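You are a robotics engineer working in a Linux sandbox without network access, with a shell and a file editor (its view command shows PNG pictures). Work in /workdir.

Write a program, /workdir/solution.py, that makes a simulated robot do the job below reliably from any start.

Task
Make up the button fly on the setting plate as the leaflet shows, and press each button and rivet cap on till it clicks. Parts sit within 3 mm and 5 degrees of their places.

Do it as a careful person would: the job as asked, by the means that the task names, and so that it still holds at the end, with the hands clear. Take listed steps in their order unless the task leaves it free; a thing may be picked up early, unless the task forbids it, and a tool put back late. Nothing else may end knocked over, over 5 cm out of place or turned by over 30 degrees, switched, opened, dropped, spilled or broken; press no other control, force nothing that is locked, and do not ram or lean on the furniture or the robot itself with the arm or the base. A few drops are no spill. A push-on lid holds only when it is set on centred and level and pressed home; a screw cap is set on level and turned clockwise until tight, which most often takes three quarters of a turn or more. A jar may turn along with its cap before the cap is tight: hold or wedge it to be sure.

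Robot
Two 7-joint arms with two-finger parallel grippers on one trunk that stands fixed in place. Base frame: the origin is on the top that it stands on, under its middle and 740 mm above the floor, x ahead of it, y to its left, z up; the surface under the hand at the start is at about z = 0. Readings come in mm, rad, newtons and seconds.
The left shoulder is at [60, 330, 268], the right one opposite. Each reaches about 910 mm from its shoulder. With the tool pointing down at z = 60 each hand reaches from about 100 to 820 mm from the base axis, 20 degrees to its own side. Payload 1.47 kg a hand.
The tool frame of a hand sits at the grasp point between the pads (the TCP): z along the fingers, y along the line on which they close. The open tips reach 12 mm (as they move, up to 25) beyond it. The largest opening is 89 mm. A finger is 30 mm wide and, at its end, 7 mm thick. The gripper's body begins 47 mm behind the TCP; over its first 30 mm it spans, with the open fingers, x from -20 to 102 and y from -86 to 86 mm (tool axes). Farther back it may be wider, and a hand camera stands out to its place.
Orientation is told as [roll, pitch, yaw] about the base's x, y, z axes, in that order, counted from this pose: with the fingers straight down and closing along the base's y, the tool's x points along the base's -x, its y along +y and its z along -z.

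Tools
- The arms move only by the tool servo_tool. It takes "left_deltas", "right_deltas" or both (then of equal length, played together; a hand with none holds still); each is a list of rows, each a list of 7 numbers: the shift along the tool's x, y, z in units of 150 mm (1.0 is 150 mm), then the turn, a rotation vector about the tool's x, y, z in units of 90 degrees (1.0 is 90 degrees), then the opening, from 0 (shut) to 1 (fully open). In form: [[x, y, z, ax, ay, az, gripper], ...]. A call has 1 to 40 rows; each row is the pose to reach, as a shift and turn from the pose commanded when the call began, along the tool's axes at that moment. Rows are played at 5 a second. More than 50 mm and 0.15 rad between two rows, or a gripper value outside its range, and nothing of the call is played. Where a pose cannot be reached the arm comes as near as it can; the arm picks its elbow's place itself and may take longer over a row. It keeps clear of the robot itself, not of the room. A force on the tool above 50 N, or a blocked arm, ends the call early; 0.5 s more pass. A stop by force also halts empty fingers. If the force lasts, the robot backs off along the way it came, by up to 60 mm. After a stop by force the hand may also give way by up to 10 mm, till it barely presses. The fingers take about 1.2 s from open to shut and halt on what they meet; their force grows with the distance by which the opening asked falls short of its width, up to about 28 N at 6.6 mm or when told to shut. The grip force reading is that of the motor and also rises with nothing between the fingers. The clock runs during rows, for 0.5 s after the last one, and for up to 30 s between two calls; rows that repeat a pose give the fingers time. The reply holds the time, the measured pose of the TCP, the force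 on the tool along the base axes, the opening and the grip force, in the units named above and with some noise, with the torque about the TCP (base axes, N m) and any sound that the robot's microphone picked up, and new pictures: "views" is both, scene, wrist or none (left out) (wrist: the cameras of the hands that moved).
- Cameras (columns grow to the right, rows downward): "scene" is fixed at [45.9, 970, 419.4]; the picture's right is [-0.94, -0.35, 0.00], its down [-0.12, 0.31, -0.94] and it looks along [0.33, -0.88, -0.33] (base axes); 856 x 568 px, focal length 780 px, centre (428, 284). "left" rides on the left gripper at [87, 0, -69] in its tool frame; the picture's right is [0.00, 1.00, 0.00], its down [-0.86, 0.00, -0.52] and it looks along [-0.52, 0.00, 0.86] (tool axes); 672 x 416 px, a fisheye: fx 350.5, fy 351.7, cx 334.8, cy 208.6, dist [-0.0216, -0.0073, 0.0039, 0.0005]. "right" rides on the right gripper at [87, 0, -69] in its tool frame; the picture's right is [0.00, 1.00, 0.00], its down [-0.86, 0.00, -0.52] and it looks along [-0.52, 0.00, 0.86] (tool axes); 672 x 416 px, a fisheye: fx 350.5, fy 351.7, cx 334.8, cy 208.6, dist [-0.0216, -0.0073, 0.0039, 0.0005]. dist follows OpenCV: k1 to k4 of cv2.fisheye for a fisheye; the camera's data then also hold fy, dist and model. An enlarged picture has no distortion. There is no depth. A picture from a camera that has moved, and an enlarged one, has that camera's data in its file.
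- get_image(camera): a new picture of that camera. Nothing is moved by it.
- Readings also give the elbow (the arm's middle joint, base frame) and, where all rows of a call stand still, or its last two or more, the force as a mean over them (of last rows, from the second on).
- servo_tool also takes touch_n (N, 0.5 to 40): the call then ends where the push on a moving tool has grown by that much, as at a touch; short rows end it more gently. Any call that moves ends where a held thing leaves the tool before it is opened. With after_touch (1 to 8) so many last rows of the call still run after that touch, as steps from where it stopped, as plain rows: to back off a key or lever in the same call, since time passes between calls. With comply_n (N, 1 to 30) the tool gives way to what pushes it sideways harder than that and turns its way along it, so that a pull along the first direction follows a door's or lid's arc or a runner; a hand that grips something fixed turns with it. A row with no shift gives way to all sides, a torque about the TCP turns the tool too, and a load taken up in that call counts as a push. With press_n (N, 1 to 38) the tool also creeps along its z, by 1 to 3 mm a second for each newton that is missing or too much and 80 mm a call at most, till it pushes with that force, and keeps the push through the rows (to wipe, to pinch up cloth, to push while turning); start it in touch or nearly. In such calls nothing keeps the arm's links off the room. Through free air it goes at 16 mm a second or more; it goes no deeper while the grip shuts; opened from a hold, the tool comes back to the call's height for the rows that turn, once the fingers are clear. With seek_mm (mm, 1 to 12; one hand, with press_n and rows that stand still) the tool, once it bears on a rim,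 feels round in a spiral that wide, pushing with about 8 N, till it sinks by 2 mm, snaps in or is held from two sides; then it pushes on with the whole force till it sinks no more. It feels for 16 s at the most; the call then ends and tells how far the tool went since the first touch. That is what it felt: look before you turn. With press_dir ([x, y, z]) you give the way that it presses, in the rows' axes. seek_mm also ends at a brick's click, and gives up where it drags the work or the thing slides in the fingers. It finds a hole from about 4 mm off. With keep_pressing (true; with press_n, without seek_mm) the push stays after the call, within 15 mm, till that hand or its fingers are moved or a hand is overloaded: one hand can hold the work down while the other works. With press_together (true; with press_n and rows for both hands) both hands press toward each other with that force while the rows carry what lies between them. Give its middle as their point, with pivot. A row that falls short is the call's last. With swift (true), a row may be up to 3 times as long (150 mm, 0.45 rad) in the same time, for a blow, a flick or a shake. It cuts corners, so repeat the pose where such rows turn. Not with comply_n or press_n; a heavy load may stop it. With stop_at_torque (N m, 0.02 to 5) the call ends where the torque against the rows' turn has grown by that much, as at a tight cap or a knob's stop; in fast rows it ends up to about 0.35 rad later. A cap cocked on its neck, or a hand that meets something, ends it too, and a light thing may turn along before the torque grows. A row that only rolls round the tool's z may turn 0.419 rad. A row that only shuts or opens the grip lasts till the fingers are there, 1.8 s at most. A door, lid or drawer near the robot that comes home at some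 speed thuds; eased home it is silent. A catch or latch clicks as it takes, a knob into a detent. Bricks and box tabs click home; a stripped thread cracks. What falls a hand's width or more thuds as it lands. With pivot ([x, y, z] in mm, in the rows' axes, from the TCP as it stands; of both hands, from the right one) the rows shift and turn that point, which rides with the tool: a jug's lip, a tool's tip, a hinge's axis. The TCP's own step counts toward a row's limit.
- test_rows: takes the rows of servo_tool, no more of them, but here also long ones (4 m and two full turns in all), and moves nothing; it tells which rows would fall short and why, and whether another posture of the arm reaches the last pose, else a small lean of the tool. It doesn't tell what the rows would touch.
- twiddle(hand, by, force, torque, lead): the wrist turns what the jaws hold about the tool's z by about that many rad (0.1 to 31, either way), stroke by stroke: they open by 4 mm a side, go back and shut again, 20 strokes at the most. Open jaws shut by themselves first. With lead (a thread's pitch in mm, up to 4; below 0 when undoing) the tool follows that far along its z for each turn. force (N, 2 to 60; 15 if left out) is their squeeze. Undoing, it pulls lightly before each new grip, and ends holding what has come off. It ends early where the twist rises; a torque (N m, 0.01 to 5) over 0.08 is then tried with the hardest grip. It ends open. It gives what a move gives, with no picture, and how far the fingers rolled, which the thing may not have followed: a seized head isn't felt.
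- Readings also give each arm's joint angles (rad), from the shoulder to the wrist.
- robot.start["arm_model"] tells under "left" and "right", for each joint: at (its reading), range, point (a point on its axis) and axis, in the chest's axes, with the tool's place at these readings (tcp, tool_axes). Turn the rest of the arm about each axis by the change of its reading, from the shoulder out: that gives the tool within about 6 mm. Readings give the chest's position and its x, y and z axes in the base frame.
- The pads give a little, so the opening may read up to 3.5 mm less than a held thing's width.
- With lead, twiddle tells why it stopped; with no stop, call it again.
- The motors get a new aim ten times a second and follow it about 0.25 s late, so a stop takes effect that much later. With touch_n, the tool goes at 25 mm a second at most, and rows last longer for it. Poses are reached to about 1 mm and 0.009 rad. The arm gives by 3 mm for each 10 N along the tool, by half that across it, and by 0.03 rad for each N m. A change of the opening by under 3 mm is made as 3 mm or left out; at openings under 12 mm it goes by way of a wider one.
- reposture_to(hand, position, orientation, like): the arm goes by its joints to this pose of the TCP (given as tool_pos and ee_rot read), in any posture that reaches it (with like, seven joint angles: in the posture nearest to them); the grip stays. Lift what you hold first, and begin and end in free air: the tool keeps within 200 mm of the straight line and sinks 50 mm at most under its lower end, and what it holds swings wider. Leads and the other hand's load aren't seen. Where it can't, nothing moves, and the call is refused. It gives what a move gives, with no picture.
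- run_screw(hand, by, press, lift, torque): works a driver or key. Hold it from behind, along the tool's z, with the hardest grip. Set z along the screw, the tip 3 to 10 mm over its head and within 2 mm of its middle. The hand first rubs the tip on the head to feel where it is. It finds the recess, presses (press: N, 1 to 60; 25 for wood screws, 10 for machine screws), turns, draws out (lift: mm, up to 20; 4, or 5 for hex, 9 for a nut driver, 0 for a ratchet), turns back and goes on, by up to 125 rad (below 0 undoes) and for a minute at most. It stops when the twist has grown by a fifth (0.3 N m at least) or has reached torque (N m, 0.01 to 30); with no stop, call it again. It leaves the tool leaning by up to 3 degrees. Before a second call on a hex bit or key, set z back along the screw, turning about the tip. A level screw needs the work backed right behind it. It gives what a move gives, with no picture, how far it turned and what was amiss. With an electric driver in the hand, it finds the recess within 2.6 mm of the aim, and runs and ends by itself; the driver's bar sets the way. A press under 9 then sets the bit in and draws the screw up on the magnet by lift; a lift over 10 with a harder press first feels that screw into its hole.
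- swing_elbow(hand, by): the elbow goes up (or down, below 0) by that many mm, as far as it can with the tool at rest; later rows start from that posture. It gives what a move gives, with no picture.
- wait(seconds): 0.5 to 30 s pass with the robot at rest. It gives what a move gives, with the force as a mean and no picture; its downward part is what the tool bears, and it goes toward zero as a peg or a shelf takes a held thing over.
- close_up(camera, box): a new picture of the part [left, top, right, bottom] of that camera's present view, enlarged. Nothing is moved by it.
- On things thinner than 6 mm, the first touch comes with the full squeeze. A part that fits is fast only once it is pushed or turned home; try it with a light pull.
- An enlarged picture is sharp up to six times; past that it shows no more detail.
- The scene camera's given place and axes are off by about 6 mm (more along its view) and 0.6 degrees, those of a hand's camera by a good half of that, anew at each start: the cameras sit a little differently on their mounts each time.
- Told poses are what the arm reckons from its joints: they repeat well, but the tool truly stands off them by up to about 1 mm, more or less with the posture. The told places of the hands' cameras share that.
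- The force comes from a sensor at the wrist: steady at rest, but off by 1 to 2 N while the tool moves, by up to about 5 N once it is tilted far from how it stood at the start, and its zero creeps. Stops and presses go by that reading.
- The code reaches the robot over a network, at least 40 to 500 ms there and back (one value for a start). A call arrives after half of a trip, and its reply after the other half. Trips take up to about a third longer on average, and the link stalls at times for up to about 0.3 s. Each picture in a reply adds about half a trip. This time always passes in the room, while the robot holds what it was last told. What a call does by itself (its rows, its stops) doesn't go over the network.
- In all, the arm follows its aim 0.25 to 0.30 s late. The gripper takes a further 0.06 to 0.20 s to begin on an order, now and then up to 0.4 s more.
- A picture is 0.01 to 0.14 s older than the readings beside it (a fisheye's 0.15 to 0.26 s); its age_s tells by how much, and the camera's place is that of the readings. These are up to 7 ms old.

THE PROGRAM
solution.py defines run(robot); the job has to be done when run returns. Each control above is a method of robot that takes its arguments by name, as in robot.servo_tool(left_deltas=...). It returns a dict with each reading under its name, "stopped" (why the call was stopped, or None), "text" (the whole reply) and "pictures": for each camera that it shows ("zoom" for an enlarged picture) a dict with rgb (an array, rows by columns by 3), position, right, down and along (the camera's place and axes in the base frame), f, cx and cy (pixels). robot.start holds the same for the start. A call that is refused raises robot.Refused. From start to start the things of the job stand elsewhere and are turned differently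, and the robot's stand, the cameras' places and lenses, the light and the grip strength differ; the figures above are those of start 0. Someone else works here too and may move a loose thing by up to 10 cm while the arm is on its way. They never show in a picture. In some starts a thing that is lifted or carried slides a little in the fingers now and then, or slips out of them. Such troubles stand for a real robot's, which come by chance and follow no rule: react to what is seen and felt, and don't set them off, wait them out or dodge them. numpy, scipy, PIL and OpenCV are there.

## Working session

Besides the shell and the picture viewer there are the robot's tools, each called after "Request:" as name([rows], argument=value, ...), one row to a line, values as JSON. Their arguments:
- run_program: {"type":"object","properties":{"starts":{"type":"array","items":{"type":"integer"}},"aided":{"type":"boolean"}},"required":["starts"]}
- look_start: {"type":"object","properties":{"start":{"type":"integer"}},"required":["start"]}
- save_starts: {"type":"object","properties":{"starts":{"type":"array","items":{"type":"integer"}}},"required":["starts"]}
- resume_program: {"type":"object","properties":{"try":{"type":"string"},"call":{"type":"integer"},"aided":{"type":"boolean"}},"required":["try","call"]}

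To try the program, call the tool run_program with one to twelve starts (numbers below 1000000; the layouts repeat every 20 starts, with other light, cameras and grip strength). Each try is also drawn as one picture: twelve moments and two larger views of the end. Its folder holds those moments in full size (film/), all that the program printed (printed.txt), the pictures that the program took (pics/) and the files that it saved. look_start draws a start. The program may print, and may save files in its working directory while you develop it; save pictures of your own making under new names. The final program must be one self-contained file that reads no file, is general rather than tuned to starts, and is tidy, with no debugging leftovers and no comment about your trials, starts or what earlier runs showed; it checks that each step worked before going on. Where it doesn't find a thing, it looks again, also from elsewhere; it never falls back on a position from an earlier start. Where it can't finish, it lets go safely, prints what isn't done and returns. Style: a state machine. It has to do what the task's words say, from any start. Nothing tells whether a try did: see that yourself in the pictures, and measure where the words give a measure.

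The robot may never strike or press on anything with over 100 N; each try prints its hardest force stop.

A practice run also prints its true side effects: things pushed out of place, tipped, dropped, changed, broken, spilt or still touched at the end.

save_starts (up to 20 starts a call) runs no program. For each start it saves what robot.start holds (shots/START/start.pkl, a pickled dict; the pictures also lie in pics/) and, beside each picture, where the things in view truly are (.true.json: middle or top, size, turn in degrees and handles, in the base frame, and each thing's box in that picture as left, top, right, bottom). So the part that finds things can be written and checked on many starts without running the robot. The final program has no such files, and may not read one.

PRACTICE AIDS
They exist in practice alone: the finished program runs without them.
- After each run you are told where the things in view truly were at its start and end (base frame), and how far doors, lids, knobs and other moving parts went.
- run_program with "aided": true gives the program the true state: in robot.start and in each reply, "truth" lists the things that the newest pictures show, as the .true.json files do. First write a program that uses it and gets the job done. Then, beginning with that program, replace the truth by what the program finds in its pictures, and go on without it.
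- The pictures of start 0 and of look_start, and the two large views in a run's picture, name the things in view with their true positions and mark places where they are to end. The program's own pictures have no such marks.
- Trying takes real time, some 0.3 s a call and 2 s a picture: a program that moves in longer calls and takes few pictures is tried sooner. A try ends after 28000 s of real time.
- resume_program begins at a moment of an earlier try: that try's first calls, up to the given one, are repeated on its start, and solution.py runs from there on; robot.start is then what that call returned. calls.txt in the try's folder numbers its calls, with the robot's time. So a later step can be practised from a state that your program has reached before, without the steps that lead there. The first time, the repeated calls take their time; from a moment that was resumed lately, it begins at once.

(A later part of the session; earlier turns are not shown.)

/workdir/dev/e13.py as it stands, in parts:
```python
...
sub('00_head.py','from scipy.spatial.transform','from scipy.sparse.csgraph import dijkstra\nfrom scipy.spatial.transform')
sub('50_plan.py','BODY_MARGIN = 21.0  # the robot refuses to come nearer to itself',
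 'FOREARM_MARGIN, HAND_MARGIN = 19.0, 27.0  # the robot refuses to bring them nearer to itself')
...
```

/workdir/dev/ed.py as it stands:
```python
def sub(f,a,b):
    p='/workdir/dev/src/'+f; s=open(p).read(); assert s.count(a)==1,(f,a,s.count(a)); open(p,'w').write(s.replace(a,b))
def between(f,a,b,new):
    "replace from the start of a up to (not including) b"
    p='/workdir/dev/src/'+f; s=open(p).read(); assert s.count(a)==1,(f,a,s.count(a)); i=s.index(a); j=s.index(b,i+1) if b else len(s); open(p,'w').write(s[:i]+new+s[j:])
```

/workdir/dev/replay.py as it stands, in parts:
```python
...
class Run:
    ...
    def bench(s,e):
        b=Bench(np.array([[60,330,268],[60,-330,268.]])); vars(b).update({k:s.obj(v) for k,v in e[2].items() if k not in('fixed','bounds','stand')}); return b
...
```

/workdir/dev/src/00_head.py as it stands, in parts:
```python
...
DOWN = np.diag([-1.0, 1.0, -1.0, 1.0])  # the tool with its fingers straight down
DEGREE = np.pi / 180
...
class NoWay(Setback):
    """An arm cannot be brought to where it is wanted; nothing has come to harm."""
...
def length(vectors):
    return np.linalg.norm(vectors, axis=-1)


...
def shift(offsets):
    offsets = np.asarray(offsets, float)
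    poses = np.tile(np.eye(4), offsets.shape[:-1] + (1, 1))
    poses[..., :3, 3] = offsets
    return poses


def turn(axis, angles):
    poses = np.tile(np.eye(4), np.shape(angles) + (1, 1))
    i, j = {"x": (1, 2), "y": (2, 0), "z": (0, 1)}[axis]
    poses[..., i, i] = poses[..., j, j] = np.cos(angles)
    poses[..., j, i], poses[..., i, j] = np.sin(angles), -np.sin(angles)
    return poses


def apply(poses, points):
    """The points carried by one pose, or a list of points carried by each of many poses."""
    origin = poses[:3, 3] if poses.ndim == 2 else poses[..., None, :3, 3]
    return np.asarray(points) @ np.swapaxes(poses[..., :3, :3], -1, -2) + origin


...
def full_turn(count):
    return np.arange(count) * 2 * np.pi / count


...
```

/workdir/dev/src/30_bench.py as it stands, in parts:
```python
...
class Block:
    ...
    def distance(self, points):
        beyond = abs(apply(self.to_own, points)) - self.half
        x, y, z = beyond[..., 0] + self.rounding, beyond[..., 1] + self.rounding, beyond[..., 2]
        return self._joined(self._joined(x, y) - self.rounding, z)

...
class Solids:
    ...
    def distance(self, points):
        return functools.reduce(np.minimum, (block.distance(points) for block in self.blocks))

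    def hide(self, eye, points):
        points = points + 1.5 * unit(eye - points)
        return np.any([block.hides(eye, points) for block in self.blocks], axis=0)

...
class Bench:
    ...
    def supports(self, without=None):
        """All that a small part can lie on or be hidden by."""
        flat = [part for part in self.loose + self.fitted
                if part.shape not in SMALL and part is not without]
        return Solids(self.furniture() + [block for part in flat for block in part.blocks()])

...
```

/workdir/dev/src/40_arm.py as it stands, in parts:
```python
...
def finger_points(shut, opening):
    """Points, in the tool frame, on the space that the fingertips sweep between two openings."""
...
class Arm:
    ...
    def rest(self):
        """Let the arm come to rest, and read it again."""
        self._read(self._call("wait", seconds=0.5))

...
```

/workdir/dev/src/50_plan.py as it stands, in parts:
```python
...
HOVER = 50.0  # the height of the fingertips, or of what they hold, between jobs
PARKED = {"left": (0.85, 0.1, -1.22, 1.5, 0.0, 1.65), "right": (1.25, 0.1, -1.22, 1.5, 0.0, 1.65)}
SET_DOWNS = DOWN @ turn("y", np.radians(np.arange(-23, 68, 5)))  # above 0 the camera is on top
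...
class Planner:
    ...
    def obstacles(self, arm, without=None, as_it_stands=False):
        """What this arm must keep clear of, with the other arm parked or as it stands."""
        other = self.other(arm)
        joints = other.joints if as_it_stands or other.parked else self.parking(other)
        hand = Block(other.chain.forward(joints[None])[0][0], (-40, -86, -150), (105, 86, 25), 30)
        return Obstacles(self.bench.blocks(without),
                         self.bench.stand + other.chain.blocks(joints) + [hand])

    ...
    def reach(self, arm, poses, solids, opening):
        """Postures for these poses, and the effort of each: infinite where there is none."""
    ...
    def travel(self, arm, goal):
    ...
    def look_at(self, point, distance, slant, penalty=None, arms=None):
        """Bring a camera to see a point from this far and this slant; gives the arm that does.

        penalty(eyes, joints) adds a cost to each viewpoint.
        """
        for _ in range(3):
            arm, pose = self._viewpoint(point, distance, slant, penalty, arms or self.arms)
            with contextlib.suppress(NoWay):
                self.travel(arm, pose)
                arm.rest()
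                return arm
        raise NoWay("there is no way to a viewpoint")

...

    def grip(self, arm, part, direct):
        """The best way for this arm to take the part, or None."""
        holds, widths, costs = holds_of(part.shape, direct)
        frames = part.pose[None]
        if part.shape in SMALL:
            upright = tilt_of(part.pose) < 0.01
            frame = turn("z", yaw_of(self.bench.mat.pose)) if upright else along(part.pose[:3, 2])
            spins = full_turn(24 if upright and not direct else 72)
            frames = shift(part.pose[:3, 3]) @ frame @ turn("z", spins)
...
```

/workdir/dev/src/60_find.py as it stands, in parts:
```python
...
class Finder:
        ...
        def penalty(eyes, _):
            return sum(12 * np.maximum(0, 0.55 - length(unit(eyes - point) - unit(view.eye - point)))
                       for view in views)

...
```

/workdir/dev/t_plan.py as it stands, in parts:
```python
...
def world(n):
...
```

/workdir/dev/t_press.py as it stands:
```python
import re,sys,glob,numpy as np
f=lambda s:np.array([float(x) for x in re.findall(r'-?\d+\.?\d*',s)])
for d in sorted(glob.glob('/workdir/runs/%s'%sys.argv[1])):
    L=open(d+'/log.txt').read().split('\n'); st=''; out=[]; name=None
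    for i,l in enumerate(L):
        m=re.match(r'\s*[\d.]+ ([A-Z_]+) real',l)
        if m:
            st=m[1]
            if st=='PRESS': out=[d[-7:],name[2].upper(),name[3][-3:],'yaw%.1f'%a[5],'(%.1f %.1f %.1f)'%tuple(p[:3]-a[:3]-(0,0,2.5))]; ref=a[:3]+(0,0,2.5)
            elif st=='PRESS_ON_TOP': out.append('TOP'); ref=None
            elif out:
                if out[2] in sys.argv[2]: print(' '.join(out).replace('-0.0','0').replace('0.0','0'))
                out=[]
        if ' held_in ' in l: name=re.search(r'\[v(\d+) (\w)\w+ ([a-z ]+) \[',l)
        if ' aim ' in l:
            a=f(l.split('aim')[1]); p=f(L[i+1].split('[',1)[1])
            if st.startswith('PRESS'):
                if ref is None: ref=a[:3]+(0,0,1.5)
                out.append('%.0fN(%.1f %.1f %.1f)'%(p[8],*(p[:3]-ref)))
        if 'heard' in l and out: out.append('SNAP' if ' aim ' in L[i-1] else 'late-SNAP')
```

View /workdir/dev/m1.png

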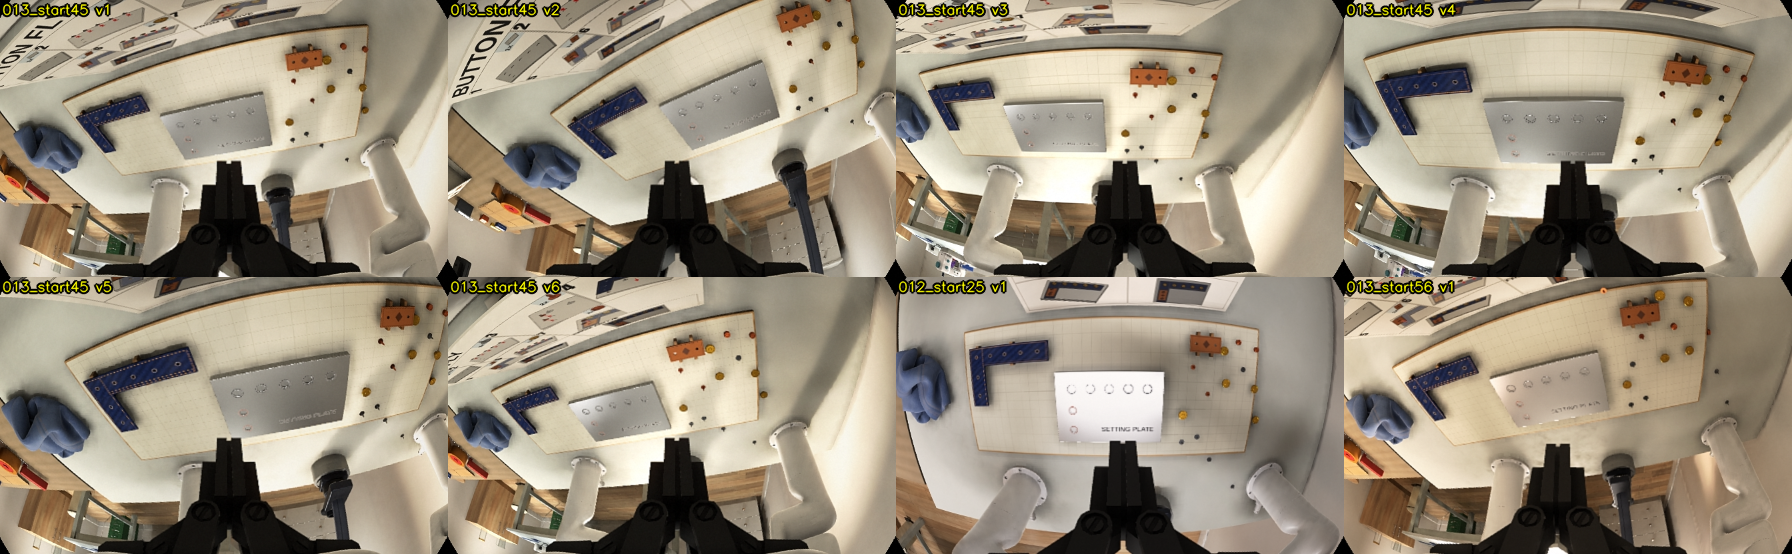

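```bash
cd /workdir/dev; python - <<'E'
from ed import *
between('50_plan.py','        for _ in range(3):\n            arm, pose = self._viewpoint','    def grip(','''        viewpoints = (self._viewpoint(point, distance * farther, slant + lower, penalty, arms)
                      for farther, lower in VIEW_CHANGES)
        for arm, pose in itertools.islice(filter(None, viewpoints), 4):
            with contextlib.suppress(NoWay):
                self.travel(arm, pose)
                arm.rest()
                return arm
        raise NoWay("no camera can be brought to see that place")

    def _viewpoint(self, point, distance, slant, penalty, arms):
        """The arm and the tool's pose for such a view, or None."""
        yaws, sights = (a.ravel() for a in np.meshgrid(full_turn(24), np.radians((7, 15, 24))))
        rays = distance * np.stack([-np.sin(sights), 0 * sights, np.cos(sights)], axis=1)
        best, least = None, np.inf
        for arm in arms or self.arms:
            poses = (shift(point) @ turn("z", yaws) @ DOWN @ turn("y", sights - slant)
                     @ shift(-arm.mount[:3, 3] - rays))
            solids = self.obstacles(arm)
            joints, costs = self.reach(arm, poses, solids, arm.width)
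            eyes, tips = (poses @ arm.mount)[:, :3, 3], apply(poses, finger_points(0, arm.width))
            costs += abs(sights - slant) + 3 * (sights.max() - sights) + 5 * arm.parked
            costs += 3 * self.bench.supports().hide(eyes, point)
            costs += penalty(eyes, joints) if penalty else 0
            cramped = np.minimum(solids.distance(tips) - 12, tips[..., 2] - HOVER).min(axis=1) < 0
            costs[cramped | Solids(self.bench.stand).hide(eyes, point)] = np.inf
            if costs.min() < least:
                best, least = (arm, poses[costs.argmin()]), costs.min()
        return best

''')
sub('50_plan.py','PARKED = {','''# Where a view cannot be had as asked: so many times as far off, and so much more aslant.
VIEW_CHANGES = [(1, 0), (1, 0), (1.35, 0), (1, 0.25), (1.35, 0.25), (1.8, 0), (1, 0.5), (1.8, 0.4)]
PARKED = {''')
E
cat > t_vp.py <<'E'
exec(open('/workdir/dev/t_plan.py').read().split("if __name__")[0])
for n in (5,8,16,0,3):
    job=world(n); P=job.planner; b=job.bench; keep=dict(vars(b)); b.plate=b.mat=b.leaflet=None; b.loose=[]; b.rests=[]
    eye=lambda a:(a.side[0],(a.pose@a.mount)[:3,3].round().tolist())
    pt=np.array([320.,80,0]); print(n,'survey',eye(P.look_at(pt,490,10*DEGREE,arms=job.arms[:1],penalty=lambda eyes,_:(pt[0]-eyes[:,0])/10)),end=' ')
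    vars(b).update(keep); P.look_at(b.plate.middle,220,.26,arms=job.arms[1:])
    edge=b.mat.pose@shift((150,0,-7)); print('leaflet',eye(P.look_at(apply(edge,(30,0,0)),500,28*DEGREE,lambda eyes,_:eyes[:,0]/2)))
    p=min(b.loose,key=lambda p:length(p.middle-(60,-330,0))); t=time.time()
    print('   ',p.middle,'search',eye(P.look_at(p.middle,300,.1)),'study',eye(P.look_at(p.middle,186,27*DEGREE)),'%.1fs'%(time.time()-t))
E
python t_vp.py; python t_press.py '013*' cap,ton | cut -c1-200 | awk 'NR%2==0 || /TOP/'
```

```text
5 survey ('r', [405.0, 80.0, 483.0]) leaflet ('l', [255.0, 108.0, 443.0])
    [  55. -221.    6.] search ('l', [124.0, -101.0, 386.0]) study ('l', [112.0, -122.0, 230.0]) 2.5s
8 survey ('r', [405.0, 80.0, 483.0]) leaflet ('l', [255.0, 58.0, 443.0])
    [  58. -225.    6.] search ('l', [94.0, -91.0, 386.0]) study ('l', [115.0, -126.0, 230.0]) 2.4s
16 survey ('r', [405.0, 80.0, 483.0]) leaflet ('l', [305.0, 108.0, 443.0])
    [ 178. -328.    6.] search ('l', [170.0, -357.0, 305.0]) study ('l', [277.0, -271.0, 230.0]) 0.4s
0 survey ('r', [405.0, 80.0, 483.0]) leaflet ('l', [255.0, 158.0, 443.0])
    [ 160. -254.    6.] search ('l', [168.0, -283.0, 305.0]) study ('l', [244.0, -254.0, 172.0]) 0.2s
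3 survey ('r', [405.0, 80.0, 483.0]) leaflet ('l', [255.0, 108.0, 443.0])
    [  91. -191.    6.] search ('l', [61.0, -191.0, 305.0]) study ('l', [69.0, -109.0, 172.0]) 0.2s
start24 L ton yaw1.1 (0.4 0.5 1.3) 7N(-0.1 0.5 1.2) 12N(-0.2 0.8 1.1) 16N(-0.3 0.8 1.0) 22N(-0.3 1.0 0.9) 21N(-0.6 0.9 -0.2) SNAP 1N(0.2 0.8 -0.1) TOP
start24 L ton yaw1.0 (-0.2 0.2 1.1) 6N(-0.4 0.7 0.7) 12N(-0.2 0.7 0.5) 16N(-0.7 0.7 0.4) 17N(-0.6 0.5 -0.8) SNAP 1N(0.1 0.1 -0.3) TOP
start24 L ton yaw0.9 (0.7 0.3 0.8) 6N(0.7 0.2 0.3) 13N(0.4 0.2 0.1) 15N(0.4 0.4 -0.9) SNAP 2N(0.5 0.4 -0.4) TOP
start24 L ton yaw0.9 (0.1 -0.7 0.8) 6N(-0.6 -0.4 0.5) 13N(-0.2 -0.4 0.2) 16N(0 -0.2 0) 19N(0 -0.2 -0.5) 25N(0.1 -0.2 -1.8) SNAP 1N(-0.4 -0.1 -1.1) TOP
start24 R ton yaw-0.6 (0.6 0.2 1.2) 7N(0.7 0.3 1.1) 11N(0.7 0.3 1.0) 13N(0.1 -0.2 -0.7) SNAP 2N(0.3 -0.2 -0.2) TOP
start24 R cap yaw-0.5 (0.3 0.3 1.3) 4N(-0.4 0 0.8) 12N(0.1 0.7 0.4) 16N(0.2 1.1 0.1) 19N(0.7 0.7 -1.1) 23N(0.8 0.6 -2.3) 2N(0.6 1.0 -1.6) TOP -0N(-0.2 -0.3 -1.9) 0N(0.1 -0.1 -5.3) -0N(0.4 -0.1 -8.7) 1
start24 R cap yaw-0.4 (0.5 0.8 0.9) 5N(-0.1 -0.5 0.7) 14N(0.2 0.4 0.3) 17N(0.1 0.4 0.1) 19N(0.3 0.3 -1.6) 26N(0.1 0.4 -2.8) 1N(-0.3 0.4 -1.9) TOP 0N(0.6 -0.3 -1.1) 0N(-0.4 -0.2 -5.4) 0N(-0.6 0.1 -8.5)
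start38 L ton yaw1.1 (-0.1 -0.3 1.0) 6N(-0.7 0.1 0.6) 12N(-0.5 0.4 0.3) 13N(-0.4 0 -0.8) SNAP 1N(-0.3 -0.1 -0.3) TOP
start38 L ton yaw1.1 (-0.2 0.3 1.4) 6N(-1.1 -0.1 0.7) 10N(-1.0 0.7 0.5) 13N(-0.6 0.5 -0.5) SNAP 1N(-0.7 0.2 0) TOP
start38 L ton yaw0.9 (0 0.5 1.3) 6N(-0.7 0.6 0.7) 13N(-0.5 0.2 0.4) 17N(-0.4 0.4 0.3) 17N(-0.2 0.3 -0.5) SNAP 1N(-0.5 0.3 -0.1) TOP
start38 L ton yaw0.9 (0.1 -0.3 1.2) 6N(-0.4 0 0.8) 13N(0.2 -0.1 0.5) 16N(-0.2 0 -0.9) SNAP 1N(-0.6 0 -0.1) TOP
start38 L ton yaw0.8 (0.6 0 1.2) 5N(0.4 0.4 0.8) 14N(0.8 0.2 0.4) 17N(0.6 -0.2 0.3) 20N(0.8 -0.3 0.1) 22N(0.1 -0.2 -1.6) SNAP 1N(0.1 0.2 -0.8) TOP
start38 R cap yaw-0.5 (0.5 0.6 0.4) 5N(-0.3 0.2 0.1) 13N(0 0.5 -0.3) 17N(0 0.8 -0.3) 19N(0.2 0.9 -2.1) 25N(0.3 0.9 -2.4) 3N(-0.3 1.0 -1.7) TOP 0N(0 -0.3 -1.5) 0N(0.1 -0.2 -5.0) 1N(-0.2 -0.2 -8.5) 1N(0
start38 R cap yaw2.8 (0.1 0.2 1.1) 5N(-0.3 -0.7 0.7) 12N(0 0.5 0.3) 16N(0 0.5 -0.7) SNAP 2N(-0.3 -0.2 -0.3) TOP
start51 L ton yaw1.2 (0.6 0.1 1.2) 6N(-0.7 0.4 0.6) 12N(-0.2 0.3 0.4) 14N(-0.5 0.6 0.3) 20N(-0.3 0.4 0.1) 22N(-0.4 0.4 -1.5) SNAP 1N(-0.3 0.5 -1.3) TOP
start51 R ton yaw-0.5 (0 0.5 1.1) 5N(0.4 0.5 1.0) 12N(0 0.7 0.5) 16N(0.3 0.7 0.3) 19N(-0.1 0.4 -0.6) SNAP 2N(0 0 -0.1) TOP
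start51 R ton yaw-0.6 (-0.5 0.2 1.3) 5N(-0.2 0.2 0.9) 14N(-0.2 0.8 0.4) 17N(-0.1 0.6 0.3) 19N(-0.2 1.2 0.1) 23N(0.2 0.5 -1.3) SNAP 1N(-0.3 0.2 -0.6) TOP
start51 R ton yaw-0.8 (-0.1 -0.3 1.2) 6N(0.1 0 1.1) 9N(0.2 0 1.0) 15N(0.2 0.5 0.5) 20N(0.3 0.8 0.3) 23N(0.5 0.7 -0.9) SNAP 1N(-0.2 -0.4 -0.2) TOP
start51 R ton yaw2.5 (-0.2 -0.3 1.3) 5N(-0.2 0.1 1.3) 13N(-0.1 0.3 1.1) 15N(0.3 0.3 1.1) 19N(0.5 0.6 1.1) 24N(0.3 0.6 1.0) 27N(0.4 0.6 0.9) 27N(0 -0.4 -1.9) SNAP 2N(0.2 -0.2 -1.3) TOP
start51 R cap yaw2.6 (0.7 0.4 1.4) 5N(0 0 1.0) 11N(0.4 0.4 0.7) 16N(0.6 0.4 0.2) 19N(0.4 0.5 -1.4) 3N(0.4 0.5 -0.6) TOP -0N(0 0 -1.7) -0N(-0.1 0.2 -6.0) -0N(0.5 -0.6 -8.1) 1N(0 0.4 -11.5) 4N(-0.5 -0.3
start51 R cap yaw2.7 (0.8 0.2 1.2) 5N(0.1 -0.2 0.6) 11N(0.1 0.3 0.3) 16N(0.3 0.8 -0.1) 18N(0.5 0.4 -1.2) SNAP 2N(0.2 0.3 -0.8) TOP
start55 L ton yaw-2.1 (0.1 0 1.6) 8N(0.1 -0.2 1.4) 10N(0 -0.1 1.4) 14N(0 0.1 1.3) 22N(0 0 1.2) 23N(-0.2 0.1 1.2) 27N(-0.7 0.5 1.1) 26N(-0.9 0.8 -2.2) SNAP 1N(0.5 0 -1.6) TOP
start55 L ton yaw-2.2 (0.2 0.1 0.9) 6N(-0.1 0.6 0.5) 13N(-0.4 0.4 0.2) 16N(-0.4 0.3 0.1) 21N(-0.1 0.7 -0.1) 25N(-0.1 0.7 -0.4) 26N(-0.1 0.2 -1.4) SNAP 1N(-0.3 0.4 -0.9) TOP
start55 L ton yaw-2.2 (0.6 -0.4 1.1) 6N(-0.4 -0.1 0.8) 13N(0 0.1 0.5) 15N(-0.3 0.4 -0.8) SNAP 1N(-0.5 -0.3 -0.3) TOP
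start55 L ton yaw-2.4 (0.6 0.1 0.6) 6N(-0.1 0.5 0.4) 13N(0.1 0.5 0.1) 16N(-0.2 0.6 -1.0) SNAP 1N(-0.5 0.9 -0.3) TOP
start55 L ton yaw-2.4 (0.2 0.1 1.6) 5N(0 0.2 1.5) 12N(0.3 -0.1 1.3) 13N(0.3 0 0.3) SNAP 0N(0.2 0.3 0.4) TOP
start55 L cap yaw-2.1 (0.4 0.1 1.1) 6N(0.1 0.2 0.7) 13N(-0.2 0.4 0.5) 15N(-0.6 0.8 0.1) 19N(-0.7 0.6 -0.8) 20N(-1.2 1.1 -2.1) 1N(0.3 0.2 -1.3) TOP -0N(-0.1 -0.1 -1.7) -0N(0.2 -0.1 -5.3) -0N(-0.1 0 -8.
start55 L cap yaw-2.2 (-0.1 0.1 -0.4) 6N(-1.1 0.7 -0.9) 12N(-1.2 0.4 -1.2) 16N(-1.1 0.9 -1.4) 18N(-1.6 1.0 -2.4) 27N(-1.6 0.9 -2.8) SNAP 0N(-0.3 0.1 -2.6) TOP
start56 L ton yaw1.2 (0.5 -0.6 0.6) 6N(-0.7 0.5 0.4) 12N(-0.7 0.6 0.2) 18N(-0.4 0.4 -0.1) 20N(-0.4 0.4 -0.2) 23N(-0.6 0.4 -0.8) 25N(-0.5 0.6 -2.1) SNAP 1N(0 -0.3 -1.5) TOP
start56 L ton yaw1.0 (0.9 -0.6 0.6) 6N(0.2 0.5 0.5) 16N(-0.2 -0.2 0.3) 17N(-0.2 -0.1 0.3) 21N(-0.1 0.2 0.2) 23N(-0.1 0.4 -0.9) SNAP 2N(0.4 -0.4 -0.5) TOP
start56 L ton yaw0.9 (0.6 -0.1 1.2) 6N(0.5 -0.4 0.6) 11N(0.6 -0.3 0.4) 15N(0.2 -0.1 0.3) 22N(0.3 -0.5 -0.1) 23N(0 -0.3 -0.3) 26N(0.2 0.2 -1.5) SNAP 1N(0.1 0.4 -1.0) TOP
start56 R ton yaw-0.7 (0.1 0 1.5) 6N(0.2 0.2 1.4) 12N(0.4 0.1 0.6) 16N(0.6 0.3 0.5) 19N(0.5 0.5 -0.4) SNAP 2N(0.2 0.1 -0.1) TOP
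start56 R ton yaw-0.8 (0.3 0.1 1.2) 6N(-0.1 -0.5 0.7) 12N(0.5 0.3 0.3) 13N(0.1 0.1 -0.8) SNAP 2N(-0.1 -0.1 -0.2) TOP
start56 R cap yaw-0.4 (-0.4 0.4 1.3) 5N(0 0.1 1.2) 12N(0 1.0 0.3) 16N(-0.2 1.1 -0.1) 19N(-0.3 0.9 -0.6) 21N(-0.1 1.0 -2.4) 2N(-0.1 0.5 -1.7) late-SNAP TOP
start56 R cap yaw2.7 (0.4 0.2 0.8) 5N(0.2 -0.2 0.4) 14N(0.6 0.5 0.1) 16N(0.6 0.5 -0.1) 20N(0.1 0.4 -1.6) SNAP 2N(0.1 0 -1.0) TOP
```

```bash
cd /workdir/dev; grep -n "VIEW_CHANGES" src/50_plan.py; ./build.sh 90_debug.py
```

```text
10:VIEW_CHANGES = [(1, 0), (1, 0), (1.35, 0), (1, 0.25), (1.35, 0.25), (1.8, 0), (1, 0.5), (1.8, 0.4)]
220:                      for farther, lower in VIEW_CHANGES)
2066 /workdir/solution.py
```

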